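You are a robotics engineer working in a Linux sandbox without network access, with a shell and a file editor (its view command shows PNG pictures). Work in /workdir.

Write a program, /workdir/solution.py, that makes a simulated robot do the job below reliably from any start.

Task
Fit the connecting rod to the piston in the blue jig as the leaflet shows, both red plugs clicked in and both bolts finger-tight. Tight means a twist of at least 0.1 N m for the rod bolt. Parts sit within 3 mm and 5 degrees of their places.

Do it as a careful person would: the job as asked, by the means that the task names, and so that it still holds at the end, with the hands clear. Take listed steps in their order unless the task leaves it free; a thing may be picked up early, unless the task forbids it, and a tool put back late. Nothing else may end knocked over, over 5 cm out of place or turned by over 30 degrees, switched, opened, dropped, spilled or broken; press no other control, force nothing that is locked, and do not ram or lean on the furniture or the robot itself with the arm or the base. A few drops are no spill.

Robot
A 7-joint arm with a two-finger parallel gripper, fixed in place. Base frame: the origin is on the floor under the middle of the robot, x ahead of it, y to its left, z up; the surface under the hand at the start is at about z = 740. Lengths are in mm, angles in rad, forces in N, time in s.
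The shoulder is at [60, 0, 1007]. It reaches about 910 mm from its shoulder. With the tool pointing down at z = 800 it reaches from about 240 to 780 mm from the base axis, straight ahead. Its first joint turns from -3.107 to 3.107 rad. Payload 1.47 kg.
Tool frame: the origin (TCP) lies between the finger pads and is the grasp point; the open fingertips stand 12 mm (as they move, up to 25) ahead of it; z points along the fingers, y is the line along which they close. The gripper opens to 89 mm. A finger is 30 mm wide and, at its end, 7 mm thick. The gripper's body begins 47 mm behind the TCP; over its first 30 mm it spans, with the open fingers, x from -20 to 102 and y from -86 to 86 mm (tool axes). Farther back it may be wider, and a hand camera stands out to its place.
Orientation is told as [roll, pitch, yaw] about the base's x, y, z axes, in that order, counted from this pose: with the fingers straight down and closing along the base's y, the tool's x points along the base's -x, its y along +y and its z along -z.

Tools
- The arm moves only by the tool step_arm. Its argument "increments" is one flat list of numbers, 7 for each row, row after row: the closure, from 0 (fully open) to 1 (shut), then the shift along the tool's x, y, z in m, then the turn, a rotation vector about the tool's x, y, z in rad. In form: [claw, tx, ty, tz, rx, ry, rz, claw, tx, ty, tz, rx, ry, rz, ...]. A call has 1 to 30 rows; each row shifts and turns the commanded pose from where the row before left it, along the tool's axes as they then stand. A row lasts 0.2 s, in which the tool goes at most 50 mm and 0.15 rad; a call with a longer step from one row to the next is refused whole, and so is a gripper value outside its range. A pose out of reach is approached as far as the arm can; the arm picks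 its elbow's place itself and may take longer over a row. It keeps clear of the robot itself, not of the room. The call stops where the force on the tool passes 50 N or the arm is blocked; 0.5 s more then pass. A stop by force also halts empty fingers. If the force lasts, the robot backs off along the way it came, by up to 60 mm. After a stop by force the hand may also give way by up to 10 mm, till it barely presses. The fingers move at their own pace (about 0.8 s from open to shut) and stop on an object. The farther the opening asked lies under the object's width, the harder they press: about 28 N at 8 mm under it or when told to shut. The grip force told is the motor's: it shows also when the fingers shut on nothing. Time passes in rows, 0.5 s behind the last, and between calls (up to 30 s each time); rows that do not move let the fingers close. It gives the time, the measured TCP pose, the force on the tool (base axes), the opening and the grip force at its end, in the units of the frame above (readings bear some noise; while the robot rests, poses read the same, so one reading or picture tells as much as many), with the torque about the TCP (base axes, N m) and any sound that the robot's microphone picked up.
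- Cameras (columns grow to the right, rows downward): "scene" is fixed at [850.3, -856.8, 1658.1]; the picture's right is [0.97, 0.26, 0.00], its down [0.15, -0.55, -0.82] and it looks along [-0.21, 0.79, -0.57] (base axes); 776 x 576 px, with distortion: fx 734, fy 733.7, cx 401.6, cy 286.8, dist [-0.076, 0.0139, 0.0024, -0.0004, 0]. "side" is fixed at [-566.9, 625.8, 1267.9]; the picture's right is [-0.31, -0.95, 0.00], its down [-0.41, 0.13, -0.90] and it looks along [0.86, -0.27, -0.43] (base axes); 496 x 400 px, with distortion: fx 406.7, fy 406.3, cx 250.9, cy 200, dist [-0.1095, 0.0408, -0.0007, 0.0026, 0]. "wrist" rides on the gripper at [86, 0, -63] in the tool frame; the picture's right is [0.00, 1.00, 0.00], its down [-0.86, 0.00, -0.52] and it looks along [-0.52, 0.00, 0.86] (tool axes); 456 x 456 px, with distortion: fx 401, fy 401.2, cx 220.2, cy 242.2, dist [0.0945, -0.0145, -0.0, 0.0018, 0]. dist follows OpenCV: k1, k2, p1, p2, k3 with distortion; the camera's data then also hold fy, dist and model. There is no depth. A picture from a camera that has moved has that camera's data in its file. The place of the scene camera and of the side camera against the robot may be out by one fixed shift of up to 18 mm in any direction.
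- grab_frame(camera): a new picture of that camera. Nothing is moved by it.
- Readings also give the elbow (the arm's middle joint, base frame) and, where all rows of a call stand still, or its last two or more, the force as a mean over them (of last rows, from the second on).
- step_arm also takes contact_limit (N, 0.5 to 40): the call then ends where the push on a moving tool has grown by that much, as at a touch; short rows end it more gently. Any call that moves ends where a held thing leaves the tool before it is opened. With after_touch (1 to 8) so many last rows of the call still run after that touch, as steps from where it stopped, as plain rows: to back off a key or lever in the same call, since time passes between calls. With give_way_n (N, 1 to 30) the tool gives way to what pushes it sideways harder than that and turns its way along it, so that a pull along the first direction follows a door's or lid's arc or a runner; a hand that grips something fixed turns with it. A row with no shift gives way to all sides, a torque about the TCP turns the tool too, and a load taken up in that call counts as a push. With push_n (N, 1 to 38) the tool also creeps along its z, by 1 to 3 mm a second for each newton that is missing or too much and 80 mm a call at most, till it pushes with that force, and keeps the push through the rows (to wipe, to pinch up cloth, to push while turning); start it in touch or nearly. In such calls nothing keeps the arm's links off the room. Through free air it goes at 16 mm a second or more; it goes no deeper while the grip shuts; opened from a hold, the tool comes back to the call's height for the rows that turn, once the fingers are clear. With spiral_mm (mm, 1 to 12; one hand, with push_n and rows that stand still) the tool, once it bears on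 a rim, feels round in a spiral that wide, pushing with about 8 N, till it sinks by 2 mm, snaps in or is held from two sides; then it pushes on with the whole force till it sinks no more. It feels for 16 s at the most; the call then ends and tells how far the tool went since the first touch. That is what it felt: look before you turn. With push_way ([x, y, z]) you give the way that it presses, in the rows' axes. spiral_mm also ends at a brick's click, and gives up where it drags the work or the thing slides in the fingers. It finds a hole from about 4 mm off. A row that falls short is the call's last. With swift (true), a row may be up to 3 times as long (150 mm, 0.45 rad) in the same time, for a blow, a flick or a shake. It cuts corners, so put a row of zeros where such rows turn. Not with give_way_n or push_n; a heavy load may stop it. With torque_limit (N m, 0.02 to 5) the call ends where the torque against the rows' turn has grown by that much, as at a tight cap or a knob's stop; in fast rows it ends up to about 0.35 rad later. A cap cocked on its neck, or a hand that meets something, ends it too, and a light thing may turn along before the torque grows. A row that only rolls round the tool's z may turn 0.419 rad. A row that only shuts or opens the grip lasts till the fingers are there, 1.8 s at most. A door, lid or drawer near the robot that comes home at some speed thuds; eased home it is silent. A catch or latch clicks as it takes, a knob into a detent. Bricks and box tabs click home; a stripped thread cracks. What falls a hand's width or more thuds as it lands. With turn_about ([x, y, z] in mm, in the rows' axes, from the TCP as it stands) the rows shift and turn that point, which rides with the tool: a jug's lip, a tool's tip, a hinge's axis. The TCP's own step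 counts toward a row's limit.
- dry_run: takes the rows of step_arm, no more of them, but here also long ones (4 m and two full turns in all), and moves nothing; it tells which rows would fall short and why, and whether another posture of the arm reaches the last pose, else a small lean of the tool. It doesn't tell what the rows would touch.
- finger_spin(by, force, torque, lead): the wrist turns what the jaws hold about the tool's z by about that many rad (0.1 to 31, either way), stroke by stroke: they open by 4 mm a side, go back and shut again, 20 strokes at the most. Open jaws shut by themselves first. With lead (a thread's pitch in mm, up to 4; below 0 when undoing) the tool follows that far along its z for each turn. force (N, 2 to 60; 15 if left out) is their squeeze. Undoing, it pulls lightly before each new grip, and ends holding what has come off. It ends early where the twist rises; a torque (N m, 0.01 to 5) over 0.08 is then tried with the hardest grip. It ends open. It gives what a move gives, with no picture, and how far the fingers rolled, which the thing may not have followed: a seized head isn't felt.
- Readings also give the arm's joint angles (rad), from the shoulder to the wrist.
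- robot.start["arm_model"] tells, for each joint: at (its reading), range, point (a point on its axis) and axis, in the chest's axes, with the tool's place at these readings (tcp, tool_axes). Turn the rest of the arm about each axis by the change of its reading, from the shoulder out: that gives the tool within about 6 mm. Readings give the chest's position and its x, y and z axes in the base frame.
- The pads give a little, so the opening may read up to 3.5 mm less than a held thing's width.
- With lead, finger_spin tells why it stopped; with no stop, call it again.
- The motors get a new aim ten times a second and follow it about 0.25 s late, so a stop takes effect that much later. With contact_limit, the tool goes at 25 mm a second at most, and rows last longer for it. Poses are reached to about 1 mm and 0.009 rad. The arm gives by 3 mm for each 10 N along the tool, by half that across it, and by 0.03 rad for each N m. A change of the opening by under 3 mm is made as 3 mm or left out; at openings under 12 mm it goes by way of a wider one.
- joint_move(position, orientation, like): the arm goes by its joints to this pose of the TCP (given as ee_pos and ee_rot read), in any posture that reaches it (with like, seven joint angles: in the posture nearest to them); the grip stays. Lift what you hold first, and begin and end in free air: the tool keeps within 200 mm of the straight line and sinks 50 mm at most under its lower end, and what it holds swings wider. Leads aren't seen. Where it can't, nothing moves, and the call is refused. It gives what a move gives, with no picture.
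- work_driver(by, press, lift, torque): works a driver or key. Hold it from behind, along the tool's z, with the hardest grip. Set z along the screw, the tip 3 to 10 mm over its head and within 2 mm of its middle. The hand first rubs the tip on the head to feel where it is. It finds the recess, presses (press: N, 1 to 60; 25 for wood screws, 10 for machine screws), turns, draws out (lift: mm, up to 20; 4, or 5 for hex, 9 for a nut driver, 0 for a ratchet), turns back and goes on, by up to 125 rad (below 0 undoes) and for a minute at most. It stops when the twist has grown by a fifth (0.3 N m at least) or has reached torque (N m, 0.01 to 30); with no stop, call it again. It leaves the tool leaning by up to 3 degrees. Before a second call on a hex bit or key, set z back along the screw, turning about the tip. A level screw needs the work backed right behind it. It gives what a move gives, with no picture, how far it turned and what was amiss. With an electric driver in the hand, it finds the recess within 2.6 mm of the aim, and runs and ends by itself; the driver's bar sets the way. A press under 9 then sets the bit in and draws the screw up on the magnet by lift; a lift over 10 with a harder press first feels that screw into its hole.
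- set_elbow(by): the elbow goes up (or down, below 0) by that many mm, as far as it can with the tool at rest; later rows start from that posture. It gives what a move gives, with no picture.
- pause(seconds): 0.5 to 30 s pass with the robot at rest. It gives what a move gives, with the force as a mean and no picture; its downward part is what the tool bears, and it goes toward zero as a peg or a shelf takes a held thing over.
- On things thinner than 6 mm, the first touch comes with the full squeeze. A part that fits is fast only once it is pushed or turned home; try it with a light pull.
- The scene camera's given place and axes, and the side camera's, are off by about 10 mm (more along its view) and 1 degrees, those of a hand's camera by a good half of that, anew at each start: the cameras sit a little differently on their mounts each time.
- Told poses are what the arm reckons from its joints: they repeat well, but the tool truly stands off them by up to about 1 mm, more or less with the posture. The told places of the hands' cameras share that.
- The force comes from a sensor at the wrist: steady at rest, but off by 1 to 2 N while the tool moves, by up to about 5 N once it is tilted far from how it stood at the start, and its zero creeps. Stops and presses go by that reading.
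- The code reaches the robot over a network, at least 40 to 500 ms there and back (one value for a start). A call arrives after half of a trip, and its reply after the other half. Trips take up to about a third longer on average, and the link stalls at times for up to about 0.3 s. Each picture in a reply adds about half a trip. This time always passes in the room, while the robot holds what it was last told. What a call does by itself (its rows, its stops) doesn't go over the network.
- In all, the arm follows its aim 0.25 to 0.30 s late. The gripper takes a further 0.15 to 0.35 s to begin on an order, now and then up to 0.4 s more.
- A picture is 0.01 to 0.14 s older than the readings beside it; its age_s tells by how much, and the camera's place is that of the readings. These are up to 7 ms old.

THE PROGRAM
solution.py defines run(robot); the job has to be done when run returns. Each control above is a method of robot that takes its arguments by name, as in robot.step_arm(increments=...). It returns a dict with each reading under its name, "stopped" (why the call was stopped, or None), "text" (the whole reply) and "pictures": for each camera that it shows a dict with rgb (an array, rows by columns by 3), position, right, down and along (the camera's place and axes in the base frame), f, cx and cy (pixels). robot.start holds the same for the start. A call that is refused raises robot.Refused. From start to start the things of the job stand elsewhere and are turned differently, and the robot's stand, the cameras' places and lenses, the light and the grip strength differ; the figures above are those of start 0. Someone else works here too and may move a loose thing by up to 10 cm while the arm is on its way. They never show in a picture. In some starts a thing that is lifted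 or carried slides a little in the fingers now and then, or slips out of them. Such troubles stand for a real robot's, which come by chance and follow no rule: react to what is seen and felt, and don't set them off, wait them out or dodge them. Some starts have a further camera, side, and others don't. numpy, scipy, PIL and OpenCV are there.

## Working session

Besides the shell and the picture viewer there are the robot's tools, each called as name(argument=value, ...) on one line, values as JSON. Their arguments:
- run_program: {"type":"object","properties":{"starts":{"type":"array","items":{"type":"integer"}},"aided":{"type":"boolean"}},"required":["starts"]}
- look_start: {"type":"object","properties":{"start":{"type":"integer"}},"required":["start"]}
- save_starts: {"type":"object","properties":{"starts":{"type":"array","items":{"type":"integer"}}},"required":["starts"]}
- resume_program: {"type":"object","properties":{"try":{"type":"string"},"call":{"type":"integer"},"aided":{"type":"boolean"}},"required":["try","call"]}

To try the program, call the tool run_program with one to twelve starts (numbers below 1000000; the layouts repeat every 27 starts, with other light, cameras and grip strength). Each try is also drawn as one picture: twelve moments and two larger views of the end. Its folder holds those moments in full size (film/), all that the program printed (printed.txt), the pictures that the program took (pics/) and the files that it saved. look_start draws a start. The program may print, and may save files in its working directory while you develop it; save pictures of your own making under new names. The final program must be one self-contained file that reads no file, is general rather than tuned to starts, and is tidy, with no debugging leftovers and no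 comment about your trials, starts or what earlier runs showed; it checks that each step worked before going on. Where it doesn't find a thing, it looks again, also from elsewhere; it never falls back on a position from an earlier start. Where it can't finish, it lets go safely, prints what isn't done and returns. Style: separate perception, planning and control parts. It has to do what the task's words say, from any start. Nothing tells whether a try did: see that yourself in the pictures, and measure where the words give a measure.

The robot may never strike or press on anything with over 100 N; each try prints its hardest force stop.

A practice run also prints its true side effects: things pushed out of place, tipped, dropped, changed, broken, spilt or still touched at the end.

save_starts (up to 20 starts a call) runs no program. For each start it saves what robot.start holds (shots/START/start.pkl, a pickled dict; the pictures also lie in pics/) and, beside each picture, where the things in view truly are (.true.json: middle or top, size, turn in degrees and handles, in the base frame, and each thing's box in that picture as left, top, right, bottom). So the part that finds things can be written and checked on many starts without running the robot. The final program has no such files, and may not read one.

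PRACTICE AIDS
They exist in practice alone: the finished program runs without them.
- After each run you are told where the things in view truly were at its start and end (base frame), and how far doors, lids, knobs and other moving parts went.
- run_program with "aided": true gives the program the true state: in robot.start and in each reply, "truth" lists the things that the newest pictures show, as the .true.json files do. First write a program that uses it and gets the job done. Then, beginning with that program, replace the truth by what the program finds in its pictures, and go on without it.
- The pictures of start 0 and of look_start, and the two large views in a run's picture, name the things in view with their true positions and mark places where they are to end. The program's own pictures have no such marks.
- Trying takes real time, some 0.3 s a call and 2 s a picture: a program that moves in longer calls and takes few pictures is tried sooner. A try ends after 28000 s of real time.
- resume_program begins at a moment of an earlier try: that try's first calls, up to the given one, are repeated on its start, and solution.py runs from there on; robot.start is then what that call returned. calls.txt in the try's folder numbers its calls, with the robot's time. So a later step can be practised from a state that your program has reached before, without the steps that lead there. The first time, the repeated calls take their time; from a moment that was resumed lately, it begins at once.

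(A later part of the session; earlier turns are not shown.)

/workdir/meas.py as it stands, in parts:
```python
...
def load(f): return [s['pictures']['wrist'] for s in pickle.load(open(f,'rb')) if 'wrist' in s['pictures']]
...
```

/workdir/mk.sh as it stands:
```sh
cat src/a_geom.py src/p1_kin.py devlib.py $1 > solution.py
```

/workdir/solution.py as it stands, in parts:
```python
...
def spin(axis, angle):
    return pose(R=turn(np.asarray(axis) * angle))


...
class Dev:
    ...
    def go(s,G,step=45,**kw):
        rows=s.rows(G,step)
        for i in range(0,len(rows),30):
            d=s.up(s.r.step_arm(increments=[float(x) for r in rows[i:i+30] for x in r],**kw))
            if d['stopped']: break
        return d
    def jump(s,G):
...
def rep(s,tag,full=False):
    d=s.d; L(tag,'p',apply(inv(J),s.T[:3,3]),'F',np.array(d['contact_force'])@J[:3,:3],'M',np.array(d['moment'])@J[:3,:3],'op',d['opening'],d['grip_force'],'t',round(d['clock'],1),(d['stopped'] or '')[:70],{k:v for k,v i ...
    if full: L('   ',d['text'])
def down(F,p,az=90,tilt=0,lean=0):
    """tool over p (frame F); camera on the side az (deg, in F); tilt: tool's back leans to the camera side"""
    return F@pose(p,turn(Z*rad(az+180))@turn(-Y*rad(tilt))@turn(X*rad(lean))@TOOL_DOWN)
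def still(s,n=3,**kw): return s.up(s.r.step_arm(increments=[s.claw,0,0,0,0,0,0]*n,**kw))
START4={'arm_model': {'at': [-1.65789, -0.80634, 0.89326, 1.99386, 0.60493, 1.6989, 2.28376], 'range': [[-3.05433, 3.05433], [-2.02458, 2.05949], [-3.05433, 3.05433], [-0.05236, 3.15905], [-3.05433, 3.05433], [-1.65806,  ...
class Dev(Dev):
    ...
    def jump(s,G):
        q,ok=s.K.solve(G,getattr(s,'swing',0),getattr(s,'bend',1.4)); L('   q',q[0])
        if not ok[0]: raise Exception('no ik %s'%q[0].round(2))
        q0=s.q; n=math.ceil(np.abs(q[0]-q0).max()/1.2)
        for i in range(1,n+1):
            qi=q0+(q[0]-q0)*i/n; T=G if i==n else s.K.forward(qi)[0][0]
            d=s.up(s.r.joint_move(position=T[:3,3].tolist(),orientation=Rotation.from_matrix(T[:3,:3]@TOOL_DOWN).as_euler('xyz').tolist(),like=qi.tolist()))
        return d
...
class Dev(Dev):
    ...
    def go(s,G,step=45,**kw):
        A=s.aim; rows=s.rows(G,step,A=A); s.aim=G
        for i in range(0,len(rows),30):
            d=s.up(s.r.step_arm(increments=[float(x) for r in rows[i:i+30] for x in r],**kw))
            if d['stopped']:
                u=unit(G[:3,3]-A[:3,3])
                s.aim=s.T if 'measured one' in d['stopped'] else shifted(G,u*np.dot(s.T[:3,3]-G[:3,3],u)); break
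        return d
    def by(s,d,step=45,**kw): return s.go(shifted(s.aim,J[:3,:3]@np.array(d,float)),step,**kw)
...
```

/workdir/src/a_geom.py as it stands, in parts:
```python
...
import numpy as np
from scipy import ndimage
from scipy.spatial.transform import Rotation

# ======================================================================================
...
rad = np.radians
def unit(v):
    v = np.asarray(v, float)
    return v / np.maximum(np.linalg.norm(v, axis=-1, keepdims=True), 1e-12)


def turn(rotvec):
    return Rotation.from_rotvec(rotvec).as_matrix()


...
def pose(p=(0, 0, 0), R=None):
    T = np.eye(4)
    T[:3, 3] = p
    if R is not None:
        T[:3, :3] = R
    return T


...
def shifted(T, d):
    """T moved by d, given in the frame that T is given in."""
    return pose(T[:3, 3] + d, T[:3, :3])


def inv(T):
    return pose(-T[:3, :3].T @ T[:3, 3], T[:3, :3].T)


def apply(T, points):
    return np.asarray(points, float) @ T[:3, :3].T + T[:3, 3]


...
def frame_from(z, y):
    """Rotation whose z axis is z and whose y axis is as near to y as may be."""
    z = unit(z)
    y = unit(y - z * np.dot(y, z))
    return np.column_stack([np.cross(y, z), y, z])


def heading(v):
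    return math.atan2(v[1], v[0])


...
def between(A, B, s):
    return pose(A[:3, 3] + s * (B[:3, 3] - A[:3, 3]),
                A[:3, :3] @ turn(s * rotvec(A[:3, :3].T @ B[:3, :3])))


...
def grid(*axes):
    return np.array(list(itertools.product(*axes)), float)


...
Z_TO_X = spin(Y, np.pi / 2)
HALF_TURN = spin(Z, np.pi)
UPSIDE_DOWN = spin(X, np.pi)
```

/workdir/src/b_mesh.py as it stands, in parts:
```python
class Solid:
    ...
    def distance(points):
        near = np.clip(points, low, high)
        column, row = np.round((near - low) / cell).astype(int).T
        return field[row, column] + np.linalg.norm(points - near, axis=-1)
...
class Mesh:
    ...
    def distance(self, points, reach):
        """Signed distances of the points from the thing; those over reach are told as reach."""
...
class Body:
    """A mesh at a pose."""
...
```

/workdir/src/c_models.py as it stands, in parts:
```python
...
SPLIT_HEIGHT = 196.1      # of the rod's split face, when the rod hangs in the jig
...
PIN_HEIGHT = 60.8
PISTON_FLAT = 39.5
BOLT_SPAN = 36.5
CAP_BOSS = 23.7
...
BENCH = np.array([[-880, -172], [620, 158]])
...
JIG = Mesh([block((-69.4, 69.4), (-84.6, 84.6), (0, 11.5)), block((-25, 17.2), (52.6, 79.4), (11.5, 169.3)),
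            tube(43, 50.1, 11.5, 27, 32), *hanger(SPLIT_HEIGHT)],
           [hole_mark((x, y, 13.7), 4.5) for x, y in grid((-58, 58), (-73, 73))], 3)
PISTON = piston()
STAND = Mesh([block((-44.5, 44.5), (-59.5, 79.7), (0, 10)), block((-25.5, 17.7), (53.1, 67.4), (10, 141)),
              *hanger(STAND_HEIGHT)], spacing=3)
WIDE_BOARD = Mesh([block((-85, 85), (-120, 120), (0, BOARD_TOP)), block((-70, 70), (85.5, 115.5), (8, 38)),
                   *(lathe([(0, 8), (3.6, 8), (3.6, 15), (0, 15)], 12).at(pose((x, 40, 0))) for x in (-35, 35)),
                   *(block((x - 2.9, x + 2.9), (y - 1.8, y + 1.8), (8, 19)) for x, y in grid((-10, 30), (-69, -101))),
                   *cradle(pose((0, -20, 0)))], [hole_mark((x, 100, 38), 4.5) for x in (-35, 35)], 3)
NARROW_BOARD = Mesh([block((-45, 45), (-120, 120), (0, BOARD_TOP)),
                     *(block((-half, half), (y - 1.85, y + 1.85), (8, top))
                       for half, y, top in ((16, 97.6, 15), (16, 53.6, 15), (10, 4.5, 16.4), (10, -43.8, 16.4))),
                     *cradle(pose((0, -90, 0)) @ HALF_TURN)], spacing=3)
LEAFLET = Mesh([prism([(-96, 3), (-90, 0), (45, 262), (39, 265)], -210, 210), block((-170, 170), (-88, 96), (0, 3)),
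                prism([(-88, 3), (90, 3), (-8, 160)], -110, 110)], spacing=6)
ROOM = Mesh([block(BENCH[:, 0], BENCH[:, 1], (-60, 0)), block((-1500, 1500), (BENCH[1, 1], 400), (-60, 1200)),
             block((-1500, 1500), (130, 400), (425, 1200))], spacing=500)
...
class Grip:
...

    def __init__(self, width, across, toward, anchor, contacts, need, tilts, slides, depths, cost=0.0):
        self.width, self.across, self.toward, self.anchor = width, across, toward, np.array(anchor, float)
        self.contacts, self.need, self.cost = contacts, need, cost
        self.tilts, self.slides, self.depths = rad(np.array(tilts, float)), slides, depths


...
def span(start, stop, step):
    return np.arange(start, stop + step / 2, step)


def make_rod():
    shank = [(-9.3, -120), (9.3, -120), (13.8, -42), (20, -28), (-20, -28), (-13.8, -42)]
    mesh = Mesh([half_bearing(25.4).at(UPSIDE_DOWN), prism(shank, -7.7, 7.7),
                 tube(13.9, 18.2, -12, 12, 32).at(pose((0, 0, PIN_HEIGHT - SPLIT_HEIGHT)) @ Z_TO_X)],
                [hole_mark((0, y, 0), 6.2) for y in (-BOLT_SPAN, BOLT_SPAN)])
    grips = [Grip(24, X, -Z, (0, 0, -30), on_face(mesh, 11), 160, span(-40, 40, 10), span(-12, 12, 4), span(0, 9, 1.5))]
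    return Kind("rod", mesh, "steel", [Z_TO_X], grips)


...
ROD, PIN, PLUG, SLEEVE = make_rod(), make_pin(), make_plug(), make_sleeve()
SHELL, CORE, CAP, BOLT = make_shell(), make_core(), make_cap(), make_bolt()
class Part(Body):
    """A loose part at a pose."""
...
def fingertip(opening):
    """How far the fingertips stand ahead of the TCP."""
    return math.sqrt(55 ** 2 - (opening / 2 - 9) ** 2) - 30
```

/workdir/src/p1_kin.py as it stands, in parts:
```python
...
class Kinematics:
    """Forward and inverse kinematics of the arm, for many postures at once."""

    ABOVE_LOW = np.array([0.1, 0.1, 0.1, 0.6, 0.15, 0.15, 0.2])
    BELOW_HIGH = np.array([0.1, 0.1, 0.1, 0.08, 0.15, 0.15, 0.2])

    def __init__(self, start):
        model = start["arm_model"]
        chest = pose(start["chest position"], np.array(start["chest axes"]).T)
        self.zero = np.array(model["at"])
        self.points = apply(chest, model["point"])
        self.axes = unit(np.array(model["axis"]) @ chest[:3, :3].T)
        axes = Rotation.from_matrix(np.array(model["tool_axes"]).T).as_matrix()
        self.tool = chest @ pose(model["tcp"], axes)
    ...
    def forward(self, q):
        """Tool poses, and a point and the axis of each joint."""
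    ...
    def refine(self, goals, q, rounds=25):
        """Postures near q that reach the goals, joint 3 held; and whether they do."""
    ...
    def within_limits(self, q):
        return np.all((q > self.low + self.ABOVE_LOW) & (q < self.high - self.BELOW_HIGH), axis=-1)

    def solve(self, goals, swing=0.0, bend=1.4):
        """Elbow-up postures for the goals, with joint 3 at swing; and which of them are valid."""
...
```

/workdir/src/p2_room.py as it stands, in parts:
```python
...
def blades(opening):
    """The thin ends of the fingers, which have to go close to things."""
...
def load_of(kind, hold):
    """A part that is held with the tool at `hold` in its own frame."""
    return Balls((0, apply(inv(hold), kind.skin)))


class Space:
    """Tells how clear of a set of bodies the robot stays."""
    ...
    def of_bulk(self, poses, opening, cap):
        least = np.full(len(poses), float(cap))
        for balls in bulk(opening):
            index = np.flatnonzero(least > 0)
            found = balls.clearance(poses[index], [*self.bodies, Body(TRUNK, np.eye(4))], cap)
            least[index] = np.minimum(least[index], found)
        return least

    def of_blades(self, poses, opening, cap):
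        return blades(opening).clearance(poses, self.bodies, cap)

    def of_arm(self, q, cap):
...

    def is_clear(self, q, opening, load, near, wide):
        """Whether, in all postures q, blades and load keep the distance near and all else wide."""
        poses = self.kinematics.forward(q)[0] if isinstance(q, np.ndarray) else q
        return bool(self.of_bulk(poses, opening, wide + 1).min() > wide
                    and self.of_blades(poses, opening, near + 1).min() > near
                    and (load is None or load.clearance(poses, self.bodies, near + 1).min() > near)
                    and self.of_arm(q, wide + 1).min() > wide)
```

```bash
cd /workdir && python3 - <<'E'
s=open('src/p1_kin.py').read()
s=s.replace('''    ABOVE_LOW = np.array([0.1, 0.1, 0.1, 0.6, 0.15, 0.15, 0.2])
    BELOW_HIGH = np.array([0.1, 0.1, 0.1, 0.08, 0.15, 0.15, 0.2])
''','''    ABOVE_LOW = np.array([0.1, 0.1, 0.1, 0.6, 0.2, 0.2, 0.25])
    BELOW_HIGH = np.array([0.1, 0.1, 0.1, 0.15, 0.2, 0.2, 0.25])
''')
s=s.rstrip()+'''

    def in_reach(self, goals):
        wrist = goals[:, :3, 3] - 247 * goals[:, :3, 2]
        return np.linalg.norm(wrist - self.shoulder, axis=1) < 730

    @staticmethod
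    def strain(q):
        """A cost for postures that are near a limit, stretched, folded or at the wrist's dead point."""
        def over(value, limit):
            return np.maximum(value - limit, 0)

        _, _, swing, elbow, roll, bend, twirl = q.T
        return (0.4 * np.abs(swing) + 2 * over(elbow, 2.55) + 2 * over(0.95, elbow) + 0.4 * over(np.abs(roll), 1.2)
                + 3 * over(0.45, np.abs(bend)) + 0.3 * (bend < 0) + 1.5 * over(np.abs(twirl), 2.1))


'''
open('src/p1_kin.py','w').write(s)
s=open('src/p2_room.py').read()
s=s[:s.index('    def is_clear')]+'''    def margins(self, q, opening, load=None, poses=None, cap=15):
        """Least clearance of the whole robot and its load in each of the postures."""
        poses = self.kinematics.forward(q)[0] if poses is None else poses
        found = [self.of_bulk(poses, opening, cap + 2) - 2, self.of_blades(poses, opening, cap), self.of_arm(q, cap)]
        if load is not None:
            found.append(load.clearance(poses, self.bodies, cap))
        return np.min(found, axis=0)

    def postures(self, goals):
        """The easiest free posture for each tool pose, and its cost, which is infinite without one."""
        best, costs = np.zeros((len(goals), 7)), np.full(len(goals), np.inf)
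        index = np.flatnonzero(self.kinematics.in_reach(goals))
        for swing, bend in ((0, 1.4), (0, -0.7), (0.7, 1.0), (-0.7, 1.0)):
            if not len(index):
                break
            q, reached = self.kinematics.solve(goals[index], swing, bend)
            room = self.of_arm(q, 25)
            cost = np.where(reached & (room > 12), self.kinematics.strain(q) + 0.02 * (25 - room), np.inf)
            better = cost < costs[index]
            best[index[better]], costs[index[better]] = q[better], cost[better]
            index = index[(costs[index] > 0.5) & (q[:, 3] > 0.9)]
        return best, costs

    def line(self, q, start, end, opening, load=None):
        """The posture at the end of a straight move from posture q, or None if it is not free."""
        count = 2 + int(np.linalg.norm(end[:3, 3] - start[:3, 3]) / 7)
        poses = np.array([between(start, end, s) for s in np.linspace(0, 1, count)])
        path, reached = self.kinematics.refine(poses, np.tile(q, (count, 1)))
        if not reached.all() or not self.kinematics.within_limits(path[1:]).all():
            return None
        if np.abs(np.diff(path, axis=0)).max() > 0.15:
            return None
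        margins = self.margins(path, opening, load, poses, cap=3)
        return path[-1] if margins.min() > min(0.5, margins[0] - 0.3) else None


'''
open('src/p2_room.py','w').write(s)
E
cat > src/p3_route.py <<'E'
class Router:
    """Finds ways between postures: straight out of a tight place, by the joints through free air."""

    AIR = 11.0
    EFFORT = np.array([1.0, 1.0, 0.6, 0.8, 0.5, 0.6, 0.25])

    def __init__(self, space, opening, load):
        self.space, self.opening, self.load = space, opening, load
        self.kinematics = space.kinematics

    def exits(self, q, T):
        """Poses and postures in free air that a straight move leads to."""
        homeward = unit((self.kinematics.shoulder - T[:3, 3]) * [1, 1, 0])
        found = []
        for way in (Z, -T[:3, 2], unit(Z + homeward), unit(0.3 * Z + homeward)):
            here, posture = T, q
            for length in (40, 100, 180, 270):
                there = shifted(T, way * length)
                here, posture = there, self.space.line(posture, here, there, self.opening, self.load)
                if posture is None:
                    break
                if self.space.margins(posture[None], self.opening, self.load)[0] > self.AIR:
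                    found.append((there, posture))
        return found

    def is_free(self, a, b):
        count = 2 + int(np.sum(np.abs(b - a) * self.EFFORT) / 0.02)
        return self.space.margins(np.linspace(a, b, count), self.opening, self.load).min() > self.AIR - 1

    @staticmethod
    def hubs(a, b):
        return [np.array([face, lean, 0, elbow, 0, np.pi + lean - elbow, (a[6] + b[6]) / 2])
                for face in np.linspace(a[0] + 0.7 * a[2], b[0] + 0.7 * b[2], 3)
                for lean, elbow in ((-0.3, 1.95), (-0.1, 1.65), (0.2, 1.5))]

    def route(self, start, start_pose, goal, goal_pose):
        """Legs (tool pose, posture, whether straight) from start to goal, or None."""
        if self.is_free(start, goal):
            return [(goal_pose, goal, False)]
        outs, ins = self.exits(start, start_pose), self.exits(goal, goal_pose)
        hubs = [(self.kinematics.forward(q)[0][0], q) for q in self.hubs(start, goal)]
        nodes = [(start_pose, start), (goal_pose, goal), *outs, *ins, *hubs]
        q = np.array([posture for _, posture in nodes])
        cost = np.abs(q[:, None] - q) @ self.EFFORT + 0.4
        straight = {(0, 2 + i) for i in range(len(outs))} | {(2 + len(outs) + i, 1) for i in range(len(ins))}
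        free = set(straight)
        for end in (0, 1):
            if self.space.margins(q[end][None], self.opening, self.load)[0] < self.AIR - 1:
                for edge in itertools.permutations(range(len(nodes)), 2):
                    if end in edge and edge not in straight:
                        cost[edge] = np.inf
        cost[0, 1] = np.inf
        while True:
            lengths, before = csgraph.dijkstra(cost, indices=0, return_predecessors=True)
            if not np.isfinite(lengths[1]):
                return None
            path = [1]
            while path[0] != 0:
                path.insert(0, before[path[0]])
            for edge in zip(path, path[1:]):
                if edge not in free and not self.is_free(q[edge[0]], q[edge[1]]):
                    cost[edge] = np.inf
                    break
                free.add(edge)
            else:
                return [(*nodes[j], (i, j) in straight) for i, j in zip(path, path[1:])]


E
cat > src/p4_grasp.py <<'E'
class Holds:
    """Poses of the tool in a part's frame, with the jaws' width and a cost for each."""

    def __init__(self, T, width, cost=0.0, family=0):
        self.T = np.asarray(T, float).reshape(-1, 4, 4)
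        self.width, self.cost, self.family = (np.broadcast_to(v, len(self.T)) for v in (width, cost, family))

    def __len__(self):
        return len(self.T)

    def __getitem__(self, index):
        return Holds(self.T[index], self.width[index], self.cost[index], self.family[index])

    def best_of_each_family(self, costs, count):
        order = np.argsort(costs)
        order = order[np.isfinite(costs[order])]
        return np.array([i for f in np.unique(self.family) for i in order[self.family[order] == f][:count]], int)


@functools.lru_cache(None)
def holds_of(kind):
    """All the holds that the grips of a kind of part allow."""
    found = []
    families = [(grip, tilt, side) for grip in kind.grips for tilt in grip.tilts for side in (1, -1)]
    for family, (grip, tilt, side) in enumerate(families):
        R = frame_from(turn(grip.across * tilt) @ grip.toward, side * grip.across)
        slide, depth = grid(grip.slides, grip.depths).T[:, :, None]
        slide = slide * side
        sideways, _, ahead = ((grip.contacts - grip.anchor) @ R).T
        inside = np.minimum(np.minimum(14.5 - np.abs(sideways - slide), depth - 1 - ahead), 34 + ahead - depth)
        cover = np.clip(inside / 2, 0, 1)
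        share = cover.sum(1) / grip.need
        off_middle = np.abs((cover * (sideways - slide)).sum(1)) / np.maximum(cover.sum(1), 1e-6)
        off_anchor = np.abs((cover * sideways).sum(1)) / np.maximum(cover.sum(1), 1e-6)
        cost = grip.cost + 2.5 * np.maximum(1 - share, 0) + 0.02 * off_middle + grip.centring * off_anchor
        poses = np.array([pose(grip.anchor + R @ [s, 0, d - fingertip(grip.width)], R)
                          for s, d in zip(slide[:, 0], depth[:, 0])])
        loose = blades(grip.width + 1.6).clearance(poses, [Body(kind.mesh, np.eye(4))], 1) > 0.1
        found += [(poses[i], grip.width, cost[i], family) for i in np.flatnonzero(loose & (share > 0.4))]
    return Holds(*map(np.array, zip(*found)))


class Seat:
    """Where a part is to go, or lies: its pose, the way it goes in, and over what length.

    Each option is a gap short of the pose at which the jaws may let go, how much wider
    than the part they then stand, and a cost.
    """

    def __init__(self, kind, T, way=-Z, run=40.0, options=((0, 13, 0), (0, 7, 0.7)), steepest=rad(66)):
        self.kind, self.T, self.way, self.run = kind, T, way, run
        self.options, self.steepest = options, steepest

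    def short(self, gap):
        return shifted(self.T, -self.way * gap)


class Visit:
    """How the hand comes to a seat and leaves it.

    `tool` is its pose at the seat, `loaded` the pose clear of the seat with the part,
    `empty` that without it; each has its posture.
    """

    def __init__(self, hold, width, opening, gap, tool, loaded, empty):
        self.hold, self.width, self.opening, self.gap = hold, width, opening, gap
        (self.tool, self.q), (self.loaded, self.loaded_q), (self.empty, self.empty_q) = tool, loaded, empty


class Station:
    """What each of the holds costs at a seat, in each of the part's like poses."""

    def __init__(self, space, seat, holds, alike=None):
        self.space, self.seat, self.holds = space, seat, holds
        self.alike = seat.kind.alike if alike is None else alike
        poses = (seat.T @ self.alike @ holds.T[:, None]).reshape(-1, 4, 4)
        widths = np.repeat(holds.width, len(self.alike))
        tilt = np.arccos(np.clip(-poses[:, 2, 2], -1, 1))
        cost, self.option = np.full(len(poses), np.inf), np.zeros(len(poses), int)
        possible = (tilt < seat.steepest) & space.kinematics.in_reach(poses)
        for width in np.unique(widths):
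            for number, (gap, spread, extra) in enumerate(seat.options):
                index = np.flatnonzero(possible & (widths == width) & (cost > extra + 0.3))
                found = extra + self._crowding(poses[index], gap, width, width + spread)
                better = found < cost[index]
                cost[index[better]], self.option[index[better]] = found[better], number
        poses[:, :3, 3] -= np.array(seat.options)[self.option, :1] * seat.way
        index = np.flatnonzero(np.isfinite(cost))
        self.q = np.zeros((len(poses), 7))
        self.q[index], strain = space.postures(poses[index])
        cost[index] += strain
        cost += 0.6 * tilt + 0.35 * tilt ** 2 + 0.6 * np.abs(poses[:, 2, 1])
        self.poses, self.cost = poses, cost.reshape(len(holds), len(self.alike))

    def _crowding(self, poses, gap, width, opening):
        poses = poses.copy()
        poses[:, :3, 3] -= gap * self.seat.way
        cost = np.zeros(len(poses))
        checks = ((self.space.of_blades, opening, 0.6, 2.5, 0.2), (self.space.of_bulk, opening, 3, 10, 0.07),
                  (self.space.of_blades, width, 0.6, 2.5, 0.2))
        for clearance, jaws, least, ample, weight in checks:
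            index = np.flatnonzero(np.isfinite(cost))
            found = clearance(poses[index], float(jaws), ample)
            cost[index] += np.where(found > least, weight * (ample - found), np.inf)
        return cost

    @property
    def least(self):
        return self.cost.min(1)

    def visit(self, h):
        """The cheapest visit with hold h; None if its way in or out is barred, and then it is struck off."""
        variant = int(np.argmin(self.cost[h]))
        i = h * len(self.alike) + variant
        seat, tool, q, width = self.seat, self.poses[i], self.q[i], float(self.holds.width[h])
        gap, spread, _ = seat.options[self.option[i]]
        loaded = shifted(tool, -seat.way * max(seat.run - gap, 5))
        loaded_q = self.space.line(q, tool, loaded, width)
        if loaded_q is not None:
            beside = Space(self.space.kinematics, [*self.space.bodies, Body(seat.kind.mesh, seat.short(gap))])
            for way in (-tool[:3, 2], -seat.way, Z):
                empty = shifted(tool, way * 45)
                empty_q = (beside if spread else self.space).line(q, tool, empty, width + spread)
                if empty_q is not None:
                    return Visit(self.alike[variant] @ self.holds.T[h], width, width + spread, gap,
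                                 (tool, q), (loaded, loaded_q), (empty, empty_q))
        self.cost[h, variant] = np.inf
        return None


def cheapest(stations, extra):
    """The least cost of one hold at all the stations, and its visit to each; or infinity and None."""
    for _ in range(120):
        total = extra + sum(station.least for station in stations)
        h = int(np.argmin(total))
        if not np.isfinite(total[h]):
            break
        visits = [station.visit(h) for station in stations]
        if all(visits):
            return total[h], visits
    return np.inf, None


def upright(part):
    """The part's pose, turned about its own axis, if it has one, till its x points up or ahead."""
    if not part.kind.lathed:
        return part.T
    axis = part.T[:3, 2]
    return pose(part.T[:3, 3], frame_from(axis, np.cross(axis, Z) if abs(axis[2]) < 0.9 else Y))


def clear_spots(space, jig, radius):
    """Places on the bench, the roomiest first, where a part can be set down to take it anew."""
    spots = apply(jig, grid(span(-320, 560, 20), span(BENCH[0, 1] + 45, BENCH[1, 1] - 70, 15), [0]))
    things = [body for body in space.bodies if body.mesh is not ROOM]

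    def room_at(height, cap):
        return np.min([body.mesh.distance(apply(inv(body.T), spots + Z * height), cap) for body in things], axis=0)

    reach = np.linalg.norm((spots - space.kinematics.shoulder)[:, :2], axis=1)
    from_wall = BENCH[1, 1] - apply(inv(jig), spots)[:, 1]
    merit = room_at(15, 70) / 70 + np.minimum(room_at(130, 170), from_wall) / 170 - np.abs(reach - 470) / 250
    merit[room_at(8, 80) < radius + 10] = -np.inf
    while np.isfinite(merit.max()):
        spot = spots[np.argmax(merit)]
        yield spot
        merit[np.linalg.norm(spots - spot, axis=1) < 90] = -np.inf


def plan_transfer(space, jig, source, seat, regrasp_cost):
    """The visit that picks a part up, and the seat to bring it to: its own, or one on the bench
    from which it can be taken in a better way. None if there is no way."""
    kind, holds = seat.kind, holds_of(seat.kind)
    pick, place = Station(space, source, holds), Station(space, seat, holds)
    best, visits = cheapest([pick, place], holds.cost)
    plan = visits and (visits[0], seat)
    to_pick, to_place = holds.cost + pick.least, holds.cost + place.least
    floor = regrasp_cost + 0.5 * to_pick.min() + to_place.min()
    if not kind.rests or not floor < best:
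        return plan
    first, second = holds.best_of_each_family(to_pick, 3), holds.best_of_each_family(to_place, 4)
    for spot in itertools.islice(clear_spots(space, jig, kind.mesh.radius), 4):
        for rest, yaw in itertools.product(kind.rests, span(0, 330, 30)):
            if yaw and kind.lathed and abs(rest[2, 2]) > 0.99:
                continue
            T = pose(spot, jig[:3, :3] @ turn(Z * rad(yaw))) @ rest
            stage = Seat(kind, shifted(T, (spot - apply(T, kind.mesh.middle)) * [1, 1, 0]))
            there = Station(space, stage, holds[first])
            if not np.isfinite(there.least.min()):
                continue
            onward = Station(space, stage, holds[second])
            rest_cost = regrasp_cost + np.min(onward.least + to_place[second])
            if rest_cost + 0.5 * np.min(there.least + to_pick[first]) < best:
                cost, visits = cheapest([Station(space, source, holds[first]), there], holds.cost[first])
                if rest_cost + 0.5 * cost < best:
                    best, plan = rest_cost + 0.5 * cost, (visits[0], stage)
        if best < floor + 2:
            break
    return plan


E
python3 - <<'E'
s=open('/workdir/src/c_models.py').read()
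s=s.replace("tilts, slides, depths, cost=0.0):","tilts, slides, depths,\n                 cost=0.0, centring=0.01):").replace("self.contacts, self.need, self.cost = contacts, need, cost","self.contacts, self.need, self.cost, self.centring = contacts, need, cost, centring")
s=s.replace("span(-40, 40, 10), span(-12, 12, 4), span(0, 9, 1.5))]","span(-40, 40, 10), span(-12, 12, 4),\n                  span(0, 9, 1.5), centring=0.15)]")
open('/workdir/src/c_models.py','w').write(s)
s=open('/workdir/src/a_geom.py').read()
s=s.replace("from scipy import ndimage\n","from scipy import ndimage\nfrom scipy.sparse import csgraph\n")
open('/workdir/src/a_geom.py','w').write(s)
E
cat > src/p5_seats.py <<'E'
def assembly(jig):
    """The seats of all parts in the leaflet's order, each with its name."""
    def at(x, y, z, turned=np.eye(4)):
        return jig @ pose((x, y, z)) @ turned

    def letting_go(gaps, cost_per_mm):
        return [(gap, spread, gap * cost_per_mm + extra) for gap in gaps for spread, extra in ((8, 0), (4, 0.4))]

    right, level_tool = jig[:3, 0], rad(92)
    holes = (("rear", BOLT_SPAN), ("front", -BOLT_SPAN))
    return {
        "rod": Seat(ROD, at(0, 0, SPLIT_HEIGHT), -Z, 155, letting_go([0], 0)),
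        "pin": Seat(PIN, at(0, 0, PIN_HEIGHT, Z_TO_X), right, 80, letting_go([27, 32, 37, 42], 0.04)),
        "left plug": Seat(PLUG, at(-PISTON_FLAT, 0, PIN_HEIGHT, Z_TO_X), right, 32, letting_go([0], 0), level_tool),
        "right plug": Seat(PLUG, at(PISTON_FLAT, 0, PIN_HEIGHT, HALF_TURN @ Z_TO_X), -right, 31,
                           letting_go([0], 0), level_tool),
        **{f"{side} sleeve": Seat(SLEEVE, at(0, y, SPLIT_HEIGHT), -Z, 22, letting_go([0, 1.5, 3], 0.2), rad(50))
           for side, y in holes},
        "lower shell": Seat(SHELL, at(0, 0, SPLIT_HEIGHT, UPSIDE_DOWN), -Z, 42, letting_go([3, 4.5, 6], 0.15)),
        "core": Seat(CORE, at(0, 0, SPLIT_HEIGHT, Z_TO_X), -Z, 42, letting_go([0], 0)),
        "upper shell": Seat(SHELL, at(0, 0, SPLIT_HEIGHT), -Z, 40, letting_go([4.5, 6, 7.5, 9], 0.15)),
        "cap": Seat(CAP, at(0, 0, SPLIT_HEIGHT), -Z, 40, letting_go([0, 1.5, 3], 0.25)),
        **{f"{side} bolt": Seat(BOLT, at(0, y, SPLIT_HEIGHT + CAP_BOSS), -Z, 48, letting_go([8, 13, 18, 23], 0.03),
                                level_tool) for side, y in holes},
    }


E
cat > truthlib.py <<'E'
def from_truth(things):
    """fixtures and parts from a truth list (development only)"""
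    fixed={}; parts=[]
    p=[t for t in things if t['name']=='bare piston'][0]; jig=pose([*p['centre'][:2],740],turn(Z*rad(round(p['yaw']/45)*45)))
    for t in things:
        n=t['name']; c=np.array(t['centre'],float); R=turn(Z*rad(t['yaw'])); tl=t.get('tilt',0)
        def P(kind,R): parts.append(Part(kind,pose(c-R@kind.mesh.middle,R)))
        if n=='connecting rod':
            P(ROD,R); fixed['stand']=Body(STAND,pose([c[0],c[1],740],R))
        elif n=='rod bearing cap': P(CAP,R)
        elif n=='gudgeon pin': P(PIN,R@Z_TO_X[:3,:3])
        elif n=='bearing shell': P(SHELL,R@UPSIDE_DOWN[:3,:3] if tl<90 else R)
        elif n=='yellow transit core': P(CORE,R@Z_TO_X[:3,:3] if t['foot_top_z'][1]-t['foot_top_z'][0]>45 or 1 else R)
        elif n=='dowel sleeve': P(SLEEVE,R@turn(Y*rad(tl)))
        elif n=='red pin plug': P(PLUG,R@turn(Y*rad(tl)) if (R@X)@(jig[:3,3]-c)>0 else R@turn(-Y*rad(tl)))
        elif n=='rod bolt': P(BOLT,R@turn(Y*rad(tl)))
        elif n=='rod leaflet': fixed['leaflet']=Body(LEAFLET,pose([c[0],c[1],740],R))
    for q in parts:
        if q.kind is PLUG:
            a=heading(q.T[:3,2]); left=apply(inv(jig),q.T[:3,3])[0]<0
            T=pose([*q.T[:2,3],740],turn(Z*a))
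            if left: fixed['wide']=Body(WIDE_BOARD,T@pose([0,20,0]))
            else: fixed['narrow']=Body(NARROW_BOARD,T@HALF_TURN@pose([0,90,0]))
    for t in things:
        for k,m in (('wide',WIDE_BOARD),('narrow',NARROW_BOARD)):
            if t['name'].startswith(k): fixed[k]=Body(m,pose([*t['centre'][:2],740],turn(Z*rad(t['yaw']))))
    fixed.setdefault('leaflet',Body(LEAFLET,jig@pose([-545,0,0])))
    fixed.update(jig=Body(JIG,jig),piston=Body(PISTON,jig),room=Body(ROOM,jig))
    return jig,fixed,parts
E
cat > t7.py <<'E'
import time,json,pickle,sys
exec(''.join(open('src/%s.py'%n).read() for n in ('a_geom','b_mesh','c_models','p1_kin','p2_room','p3_route','p4_grasp','p5_seats'))+open('truthlib.py').read())
np.set_printoptions(precision=2,suppress=True,linewidth=170)
t=time.time(); print([(k.name,len(holds_of(k))) for k in (ROD,PIN,PLUG,SLEEVE,SHELL,CORE,CAP,BOLT)],time.time()-t)
def desc(T,jig):
    L=inv(jig)@T; return 'tilt %2.0f lean %3.0f cam %4.0f'%(np.degrees(np.arccos(-L[2,2])),np.degrees(np.arcsin(L[2,1])),np.degrees(heading(L[:3,0])))
for st in map(int,sys.argv[1:]):
    K=Kinematics(pickle.load(open(f'shots/{st}/start.pkl','rb'))); jig,fixed,parts=from_truth(json.load(open(f'shots/{st}/pics/000_scene.true.json'))['things']); done=[]
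    print('START',st)
    for name,seat in assembly(jig).items():
        c=[p for p in parts if p.kind is seat.kind]
        if seat.kind is SHELL: c=[p for p in c if p.T[2,2]*seat.T[2,2]>0]
        if seat.kind is PLUG: c=[p for p in c if p.T[:3,2]@seat.T[:3,2]>0]
        if c:
            part=c[0]; parts.remove(part); space=Space(K,[*fixed.values(),*parts,*done])
            for k in range(3):
                t=time.time(); src=Seat(part.kind,upright(part),run=165 if part.kind is ROD else 40)
                plan=plan_transfer(space,jig,src,seat,1.5)
                if not plan: print('  ',name,apply(inv(jig),part.T[:3,3]).round(),'NO PLAN',round(time.time()-t,1)); break
                v,s=plan; c0=Station(space,src,Holds(v.hold,v.width)).least[0]; c,w=cheapest([Station(space,s,Holds(v.hold,v.width))],0); w=w[0]
                t1=time.time()-t; t=time.time(); r=Router(space,v.width,load_of(part.kind,v.hold)).route(v.loaded_q,v.loaded,w.loaded_q,w.loaded)
                print('   %-12s'%name,apply(inv(jig),part.T[:3,3]).round()[:2],'pick %.1f'%c0,desc(v.tool,jig),'op',round(v.opening-v.width),'|','put %.1f'%c,desc(w.tool,jig),'gap',w.gap,'' if s is seat else 'STAGE %s'%apply(inv(jig),s.T[:3,3]).round(),'t %.1f %.1f'%(t1,time.time()-t),r and ''.join('L' if l[2] else 'J' for l in r))
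                if s is seat: break
                part=Part(part.kind,s.T)
        done.append(Part(seat.kind,seat.T))
E
python3 t7.py 4 1
```

```text
[('rod', 804), ('pin', 928), ('plug', 164), ('sleeve', 878), ('shell', 1042), ('core', 506), ('cap', 1292), ('bolt', 1304)] 0.3659787178039551
START 4
   rod          [148. -25.] pick 0.0 tilt  0 lean   0 cam   81 op 13 | put 0.0 tilt  0 lean   0 cam   90 gap 0  t 0.7 0.0 J
   pin          [-136.  -23.] pick 0.2 tilt 10 lean   0 cam -158 op 13 | put 2.0 tilt 10 lean  -0 cam  180 gap 42  t 13.2 0.3 JL
   left plug    [-217.  -38.] pick 0.2 tilt  0 lean   0 cam  -11 op 13 | put 0.3 tilt 26 lean   0 cam  120 gap 0 STAGE [ 361. -129.   17.] t 2.5 1.9 LJJ
   left plug    [ 361. -129.] pick 0.2 tilt 16 lean   0 cam  -60 op 13 | put 0.5 tilt 10 lean  -0 cam -180 gap 0  t 0.5 1.2 LJL
   right plug   [267. -75.] pick 0.1 tilt 10 lean   0 cam   -9 op 13 | put 0.2 tilt 16 lean  -0 cam  -60 gap 0 STAGE [ 361. -129.   17.] t 2.2 0.0 J
   right plug [ 361. -129.   17.] NO PLAN 0.5
   rear sleeve  [-97.  63.] pick 0.0 tilt  0 lean   0 cam -165 op 13 | put 0.6 tilt  0 lean   0 cam  105 gap 0  t 4.1 0.4 LJL
   front sleeve [-144.   42.] pick 0.0 tilt  0 lean   0 cam   75 op 13 | put 0.6 tilt  0 lean   0 cam  -15 gap 0  t 5.0 0.3 JL
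   lower shell [ 126. -138.   26.] NO PLAN 1.0
   core         [441.  66.] pick 0.2 tilt 15 lean  -0 cam   63 op 13 | put 0.0 tilt  0 lean   0 cam   90 gap 0  t 0.8 0.3 LJ
   upper shell  [365. -33.] pick 0.0 tilt  0 lean   0 cam  112 op 13 | put 1.5 tilt  0 lean   0 cam   90 gap 9  t 0.4 0.3 LJ
   cap          [454. -96.] pick 0.0 tilt  0 lean   0 cam  -19 op 13 | put 0.9 tilt  0 lean   0 cam   90 gap 3  t 0.8 0.3 LJ
   rear bolt [-294.  132.    9.] NO PLAN 5.9
   front bolt   [ -53. -122.] pick 2.1 tilt 17 lean -15 cam -151 op 7 | put 2.1 tilt 90 lean   0 cam  180 gap 8  t 7.4 0.4 LJL
START 1
   rod          [146.  51.] pick 0.6 tilt 10 lean   0 cam  -75 op 13 | put 0.2 tilt 10 lean   0 cam   90 gap 0  t 1.6 0.0 J
   pin          [-272.  -52.] pick 0.2 tilt 10 lean   0 cam    2 op 13 | put 2.0 tilt 10 lean  -0 cam  180 gap 42  t 10.3 0.3 JL
   left plug    [-201.  -35.] pick 0.1 tilt 18 lean -15 cam  172 op 13 | put 0.5 tilt 10 lean  -0 cam -180 gap 0  t 0.5 0.2 JL
   right plug   [ 275. -116.] pick 0.1 tilt 10 lean  -0 cam   -6 op 13 | put 1.4 tilt 31 lean -30 cam    5 gap 0  t 0.4 0.3 JL
   rear sleeve  [ -79. -121.] pick 0.0 tilt  0 lean   0 cam  -30 op 13 | put 0.6 tilt  0 lean   0 cam  -30 gap 0  t 4.0 0.5 LJ
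   front sleeve [-236. -120.] pick 0.0 tilt  0 lean   0 cam   45 op 13 | put 0.6 tilt  0 lean   0 cam  -30 gap 0  t 5.8 0.3 JL
   lower shell [374. 117.  26.] NO PLAN 0.9
   core         [392. -32.] pick 0.2 tilt 15 lean  -0 cam   36 op 13 | put 0.0 tilt  0 lean   0 cam   90 gap 0  t 0.8 0.3 LJ
   upper shell  [363.  42.] pick 0.2 tilt 15 lean   0 cam   82 op 13 | put 1.6 tilt 15 lean   0 cam   90 gap 9  t 0.4 0.3 LJ
   cap          [  53. -129.] pick 0.0 tilt  0 lean   0 cam   43 op 13 | put 0.9 tilt  0 lean   0 cam   90 gap 3  t 0.9 0.5 LJ
   rear bolt    [-270.   67.] pick 0.3 tilt  7 lean  -0 cam  -14 op 13 | put 2.1 tilt 90 lean   0 cam  -15 gap 8  t 6.3 1.4 JJL
   front bolt   [-220.   25.] pick 1.0 tilt 23 lean   0 cam   48 op 13 | put 1.4 tilt 60 lean   0 cam  -30 gap 13  t 7.9 0.9 LJL
```

```bash
cd /workdir && cat > e10.py <<'E'
def run(robot):
    global J
    s=Dev(robot)
    if robot.start['ee_pos'][1]>0: J=J1
    s.jump(down(J,[0,0,330])); s.grip(0)
    x=440 if robot.start['ee_pos'][1]<0 else 60
    def probe(tag,G,d,op):
        s.grip(op); s.jump(shifted(G,Z*120)) if G[2,3]<900 else s.jump(G); s.go(G,step=20,contact_limit=6); s.by(d,3,contact_limit=3); still(s); rep(s,tag); L('      ',s.d['text'][:0],(inv(J)@s.T)[:3,:3].ravel()); s.go(G,step=20); s.by([0,0,120 if G[2,3]<900 else 1],30)
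    if x==440:
        probe('tip tilt45',down(J,[x,100,60],az=-90+40,tilt=0)@spin(Y,0),[0,70,0],0) if 0 else None
        probe('camera',down(J,[x-60,30,100],az=90),[0,60,0],0)
        probe('knuckle0',down(J,[x-60,70,100],az=0),[0,60,0],0)
        probe('knuckle24',down(J,[x-60,70,100],az=0),[0,60,0],24)
        probe('knuckle89',down(J,[x-60,50,100],az=0),[0,60,0],88)
        probe('tip lean45',down(J,[x-60,110,100],az=0,lean=-45),[0,70,0],0)
        probe('knuckle lean20',down(J,[x-60,90,100],az=0,lean=-20),[0,70,0],24)
        probe('diag',down(J,[x-60,70,100],az=-45),[0,70,0],24)
        probe('back',down(J,[x-60,80,100],az=-90+25),[0,70,0],24)
    else:
        probe('tip lean45',down(J,[-130,110,200],az=180,lean=45),[0,70,0],0)
        probe('camera',down(J,[-130,10,200],az=90),[0,70,0],0)
E
python3 - <<'E'
import pickle,numpy as np
D,J=pickle.load(open('/workdir/jig1.pkl','rb')); print(J)
s=open('/workdir/e10.py').read(); open('/workdir/e10.py','w').write("J1=pose(%s,turn(Z*%r))\n"%(J[:3,3].tolist(),float(np.arctan2(J[1,0],J[0,0])))+s)
E
sh mk.sh e10.py; cd /tmp; python3 -c "
exec(open('/workdir/solution.py').read())
K=Kinematics(START4)
for G in (down(J,[380,110,100],az=0,lean=-45),down(J,[380,70,100],az=-45),down(J,[380,80,100],az=-65),down(J,[380,80,100],az=0)): print((inv(J)@G)[:3,2],K.solve(G))
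print((inv(J)@down(J,[-130,110,200],az=180,lean=45))[:3,2])"
```

```text
[[ 1.59913915e-03  9.99997779e-01 -1.37262415e-03  6.36474521e+02]
 [-9.99996912e-01  1.60174563e-03  1.89991475e-03 -8.96560147e+01]
 [ 1.90210913e-03  1.36958168e-03  9.99997253e-01  7.40980599e+02]
 [ 0.00000000e+00  0.00000000e+00  0.00000000e+00  1.00000000e+00]]
[ 0.    0.71 -0.71] (array([[-0.75,  0.62,  0.  ,  1.74,  1.3 ,  0.52, -0.26]]), array([ True]))
[ 0.  0. -1.] (array([[-0.7 ,  0.74,  0.  ,  1.35,  0.  ,  1.06,  1.65]]), array([ True]))
[ 0.  0. -1.] (array([[-0.69,  0.77,  0.  ,  1.29,  0.  ,  1.08,  2.01]]), array([ True]))
[ 0.  0. -1.] (array([[-0.69,  0.77,  0.  ,  1.29,  0.  ,  1.08,  0.88]]), array([ True]))
[ 0.    0.71 -0.71]
```

run_program(starts=[4,1])

```text
start 4: the program ran to its end; ended at 132 s after 60 calls; force stops 2, the hardest at 55 N; side effects: none; picture: runs/015_start4/film.png
truly, at the start (base frame, mm): connecting rod middle [461.0, -188.0, 831.0], turned -99.0 degrees; rod bearing cap middle [390.0, -494.0, 757.0], turned -19.0 degrees; bare piston middle [486.0, -40.0, 790.0], turned -90.0 degrees; gudgeon pin middle [463.0, 96.0, 761.0], turned 112.0 degrees; bearing shell middle [348.0, -166.0, 753.0], turned -69.0 degrees; bearing shell middle [453.0, -405.0, 753.0], turned -68.0 degrees; yellow transit core middle [552.0, -481.0, 768.0], turned 63.0 degrees; dowel sleeve middle [549.0, 57.0, 748.0], turned -148.0 degrees; dowel sleeve middle [528.0, 104.0, 756.0], turned 123.0 degrees; red pin plug middle [447.0, 174.0, 767.0], turned 79.0 degrees; red pin plug middle [411.0, -304.0, 767.0], turned 81.0 degrees; rod bolt middle [609.0, 244.0, 747.0], turned 50.0 degrees; rod bolt middle [358.0, 25.0, 747.0], turned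 -61.0 degrees; orange rod stand middle [471.0, -189.0, 816.0], turned -99.0 degrees; narrow parts board middle [501.0, -310.0, 753.0], turned -92.0 degrees; wide parts board middle [467.0, 175.0, 759.0], turned -94.0 degrees
truly, at the end (base frame, mm): connecting rod middle [461.0, -188.0, 831.0], turned -99.0 degrees; rod bearing cap middle [390.0, -494.0, 757.0], turned -19.0 degrees; bare piston middle [486.0, -40.0, 790.0], turned -90.0 degrees; gudgeon pin middle [463.0, 96.0, 761.0], turned 112.0 degrees; bearing shell middle [348.0, -166.0, 753.0], turned -69.0 degrees; bearing shell middle [453.0, -405.0, 753.0], turned -68.0 degrees; yellow transit core middle [552.0, -481.0, 768.0], turned 63.0 degrees; dowel sleeve middle [549.0, 57.0, 748.0], turned -148.0 degrees; dowel sleeve middle [528.0, 104.0, 756.0], turned 123.0 degrees; red pin plug middle [447.0, 174.0, 767.0], turned 79.0 degrees; red pin plug middle [411.0, -304.0, 767.0], turned 81.0 degrees; rod bolt middle [609.0, 244.0, 747.0], turned 50.0 degrees; rod bolt middle [358.0, 25.0, 747.0], turned -61.0 degrees; narrow parts board middle [501.0, -310.0, 753.0], turned -92.0 degrees; orange rod stand middle [471.0, -189.0, 816.0], turned -99.0 degrees

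start 1: the program ran to its end; ended at 30 s after 19 calls; force stops 0; side effects: none; picture: runs/015_start1/film.png
truly, at the start (base frame, mm): connecting rod middle [687.0, -236.0, 831.0], turned -75.0 degrees; rod bearing cap middle [507.0, -143.0, 757.0], turned -137.0 degrees; bare piston middle [636.0, -90.0, 790.0], turned -90.0 degrees; gudgeon pin middle [584.0, 182.0, 761.0], turned -88.0 degrees; bearing shell middle [753.0, -464.0, 753.0], turned 173.0 degrees; bearing shell middle [678.0, -453.0, 753.0], turned -98.0 degrees; yellow transit core middle [604.0, -482.0, 768.0], turned 36.0 degrees; dowel sleeve middle [515.0, -11.0, 748.0], turned -128.0 degrees; dowel sleeve middle [516.0, 146.0, 756.0], turned -11.0 degrees; red pin plug middle [600.0, 108.0, 767.0], turned 79.0 degrees; red pin plug middle [520.0, -362.0, 767.0], turned 84.0 degrees; rod bolt middle [700.0, 167.0, 755.0], turned 76.0 degrees; rod bolt middle [671.0, 121.0, 755.0], turned 138.0 degrees; rod leaflet middle [623.0, 454.0, 873.0], turned -95.0 degrees
truly, at the end (base frame, mm): connecting rod middle [687.0, -236.0, 831.0], turned -75.0 degrees; rod bearing cap middle [507.0, -143.0, 757.0], turned -137.0 degrees; bare piston middle [636.0, -90.0, 790.0], turned -90.0 degrees; gudgeon pin middle [584.0, 182.0, 761.0], turned -88.0 degrees; bearing shell middle [753.0, -464.0, 753.0], turned 173.0 degrees; bearing shell middle [678.0, -453.0, 753.0], turned -98.0 degrees; yellow transit core middle [604.0, -482.0, 768.0], turned 36.0 degrees; dowel sleeve middle [515.0, -11.0, 748.0], turned -128.0 degrees; dowel sleeve middle [516.0, 146.0, 756.0], turned -11.0 degrees; red pin plug middle [600.0, 108.0, 767.0], turned 79.0 degrees; red pin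 plug middle [520.0, -362.0, 767.0], turned 84.0 degrees; rod bolt middle [700.0, 167.0, 755.0], turned 76.0 degrees; rod bolt middle [671.0, 121.0, 755.0], turned 138.0 degrees; wide parts board middle [620.0, 110.0, 759.0], turned -94.0 degrees; orange rod stand middle [696.0, -233.0, 816.0], turned -75.0 degrees; rod leaflet middle [623.0, 454.0, 873.0], turned -95.0 degrees
```

```bash
cd /workdir && grep -h " p \[" runs/01[56]_start*/log.txt | cut -c1-120; ls -d runs/01[56]*
```

```text
tip lean45 p [-130.43  142.83  200.02] F [ 1.6 -1.3  2.3] M [-0.12  0.16  0.17] op 0.0 22.4 t 16.7  {'mean force': [-1.2
camera p [-130.17   55.33  199.82] F [ 0.1  0.1 -0.1] M [-0.02  0.02 -0.01] op 0.0 22.5 t 27.7  {'mean force': [0.04, -0
camera p [164.45  56.44 293.4 ] F [-0.3 -1.  -0.1] M [ 0.05 -0.03  0.01] op 0.0 0.1 t 12.7  {'mean force': [-0.94, 0.26,
knuckle0 p [380.25 112.24 100.1 ] F [ 0.1 -0.3  0.6] M [-0.02  0.03  0.01] op 0.0 0.2 t 31.8  {'mean force': [-0.73, 0.0
knuckle24 p [380.45 101.94 100.1 ] F [ 0.3 -0.8  1. ] M [0.03 0.05 0.  ] op 24.0 0.1 t 47.5  {'mean force': [-0.85, -0.1
knuckle89 p [380.25  79.04 100.7 ] F [ 0.1 -0.6  0.3] M [0.06 0.04 0.02] op 88.0 0.1 t 63.2  {'mean force': [-0.9, 0.06,
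tip lean45 p [379.85 144.24 100.4 ] F [-0.7 -0.4  0.1] M [ 0.01 -0.08 -0.07] op 0.0 22.5 t 80.6  {'mean force': [-0.52, 
knuckle lean20 p [379.75 120.94 100.4 ] F [-0.4 -0.6  0.9] M [ 0.03 -0.04 -0.01] op 24.0 0.1 t 96.9  {'mean force': [-0.
diag p [379.55 115.04 100.3 ] F [-0.2  0.   0.3] M [-0.   -0.02  0.  ] op 24.0 0.0 t 114.0  {'mean force': [-0.13, 0.2, 
back p [379.85 108.24  99.8 ] F [ 0.4 -0.6  0.3] M [0.09 0.08 0.  ] op 24.0 0.0 t 129.3  {'mean force': [-0.43, -0.29, 0
runs/015_start1
runs/015_start4
```

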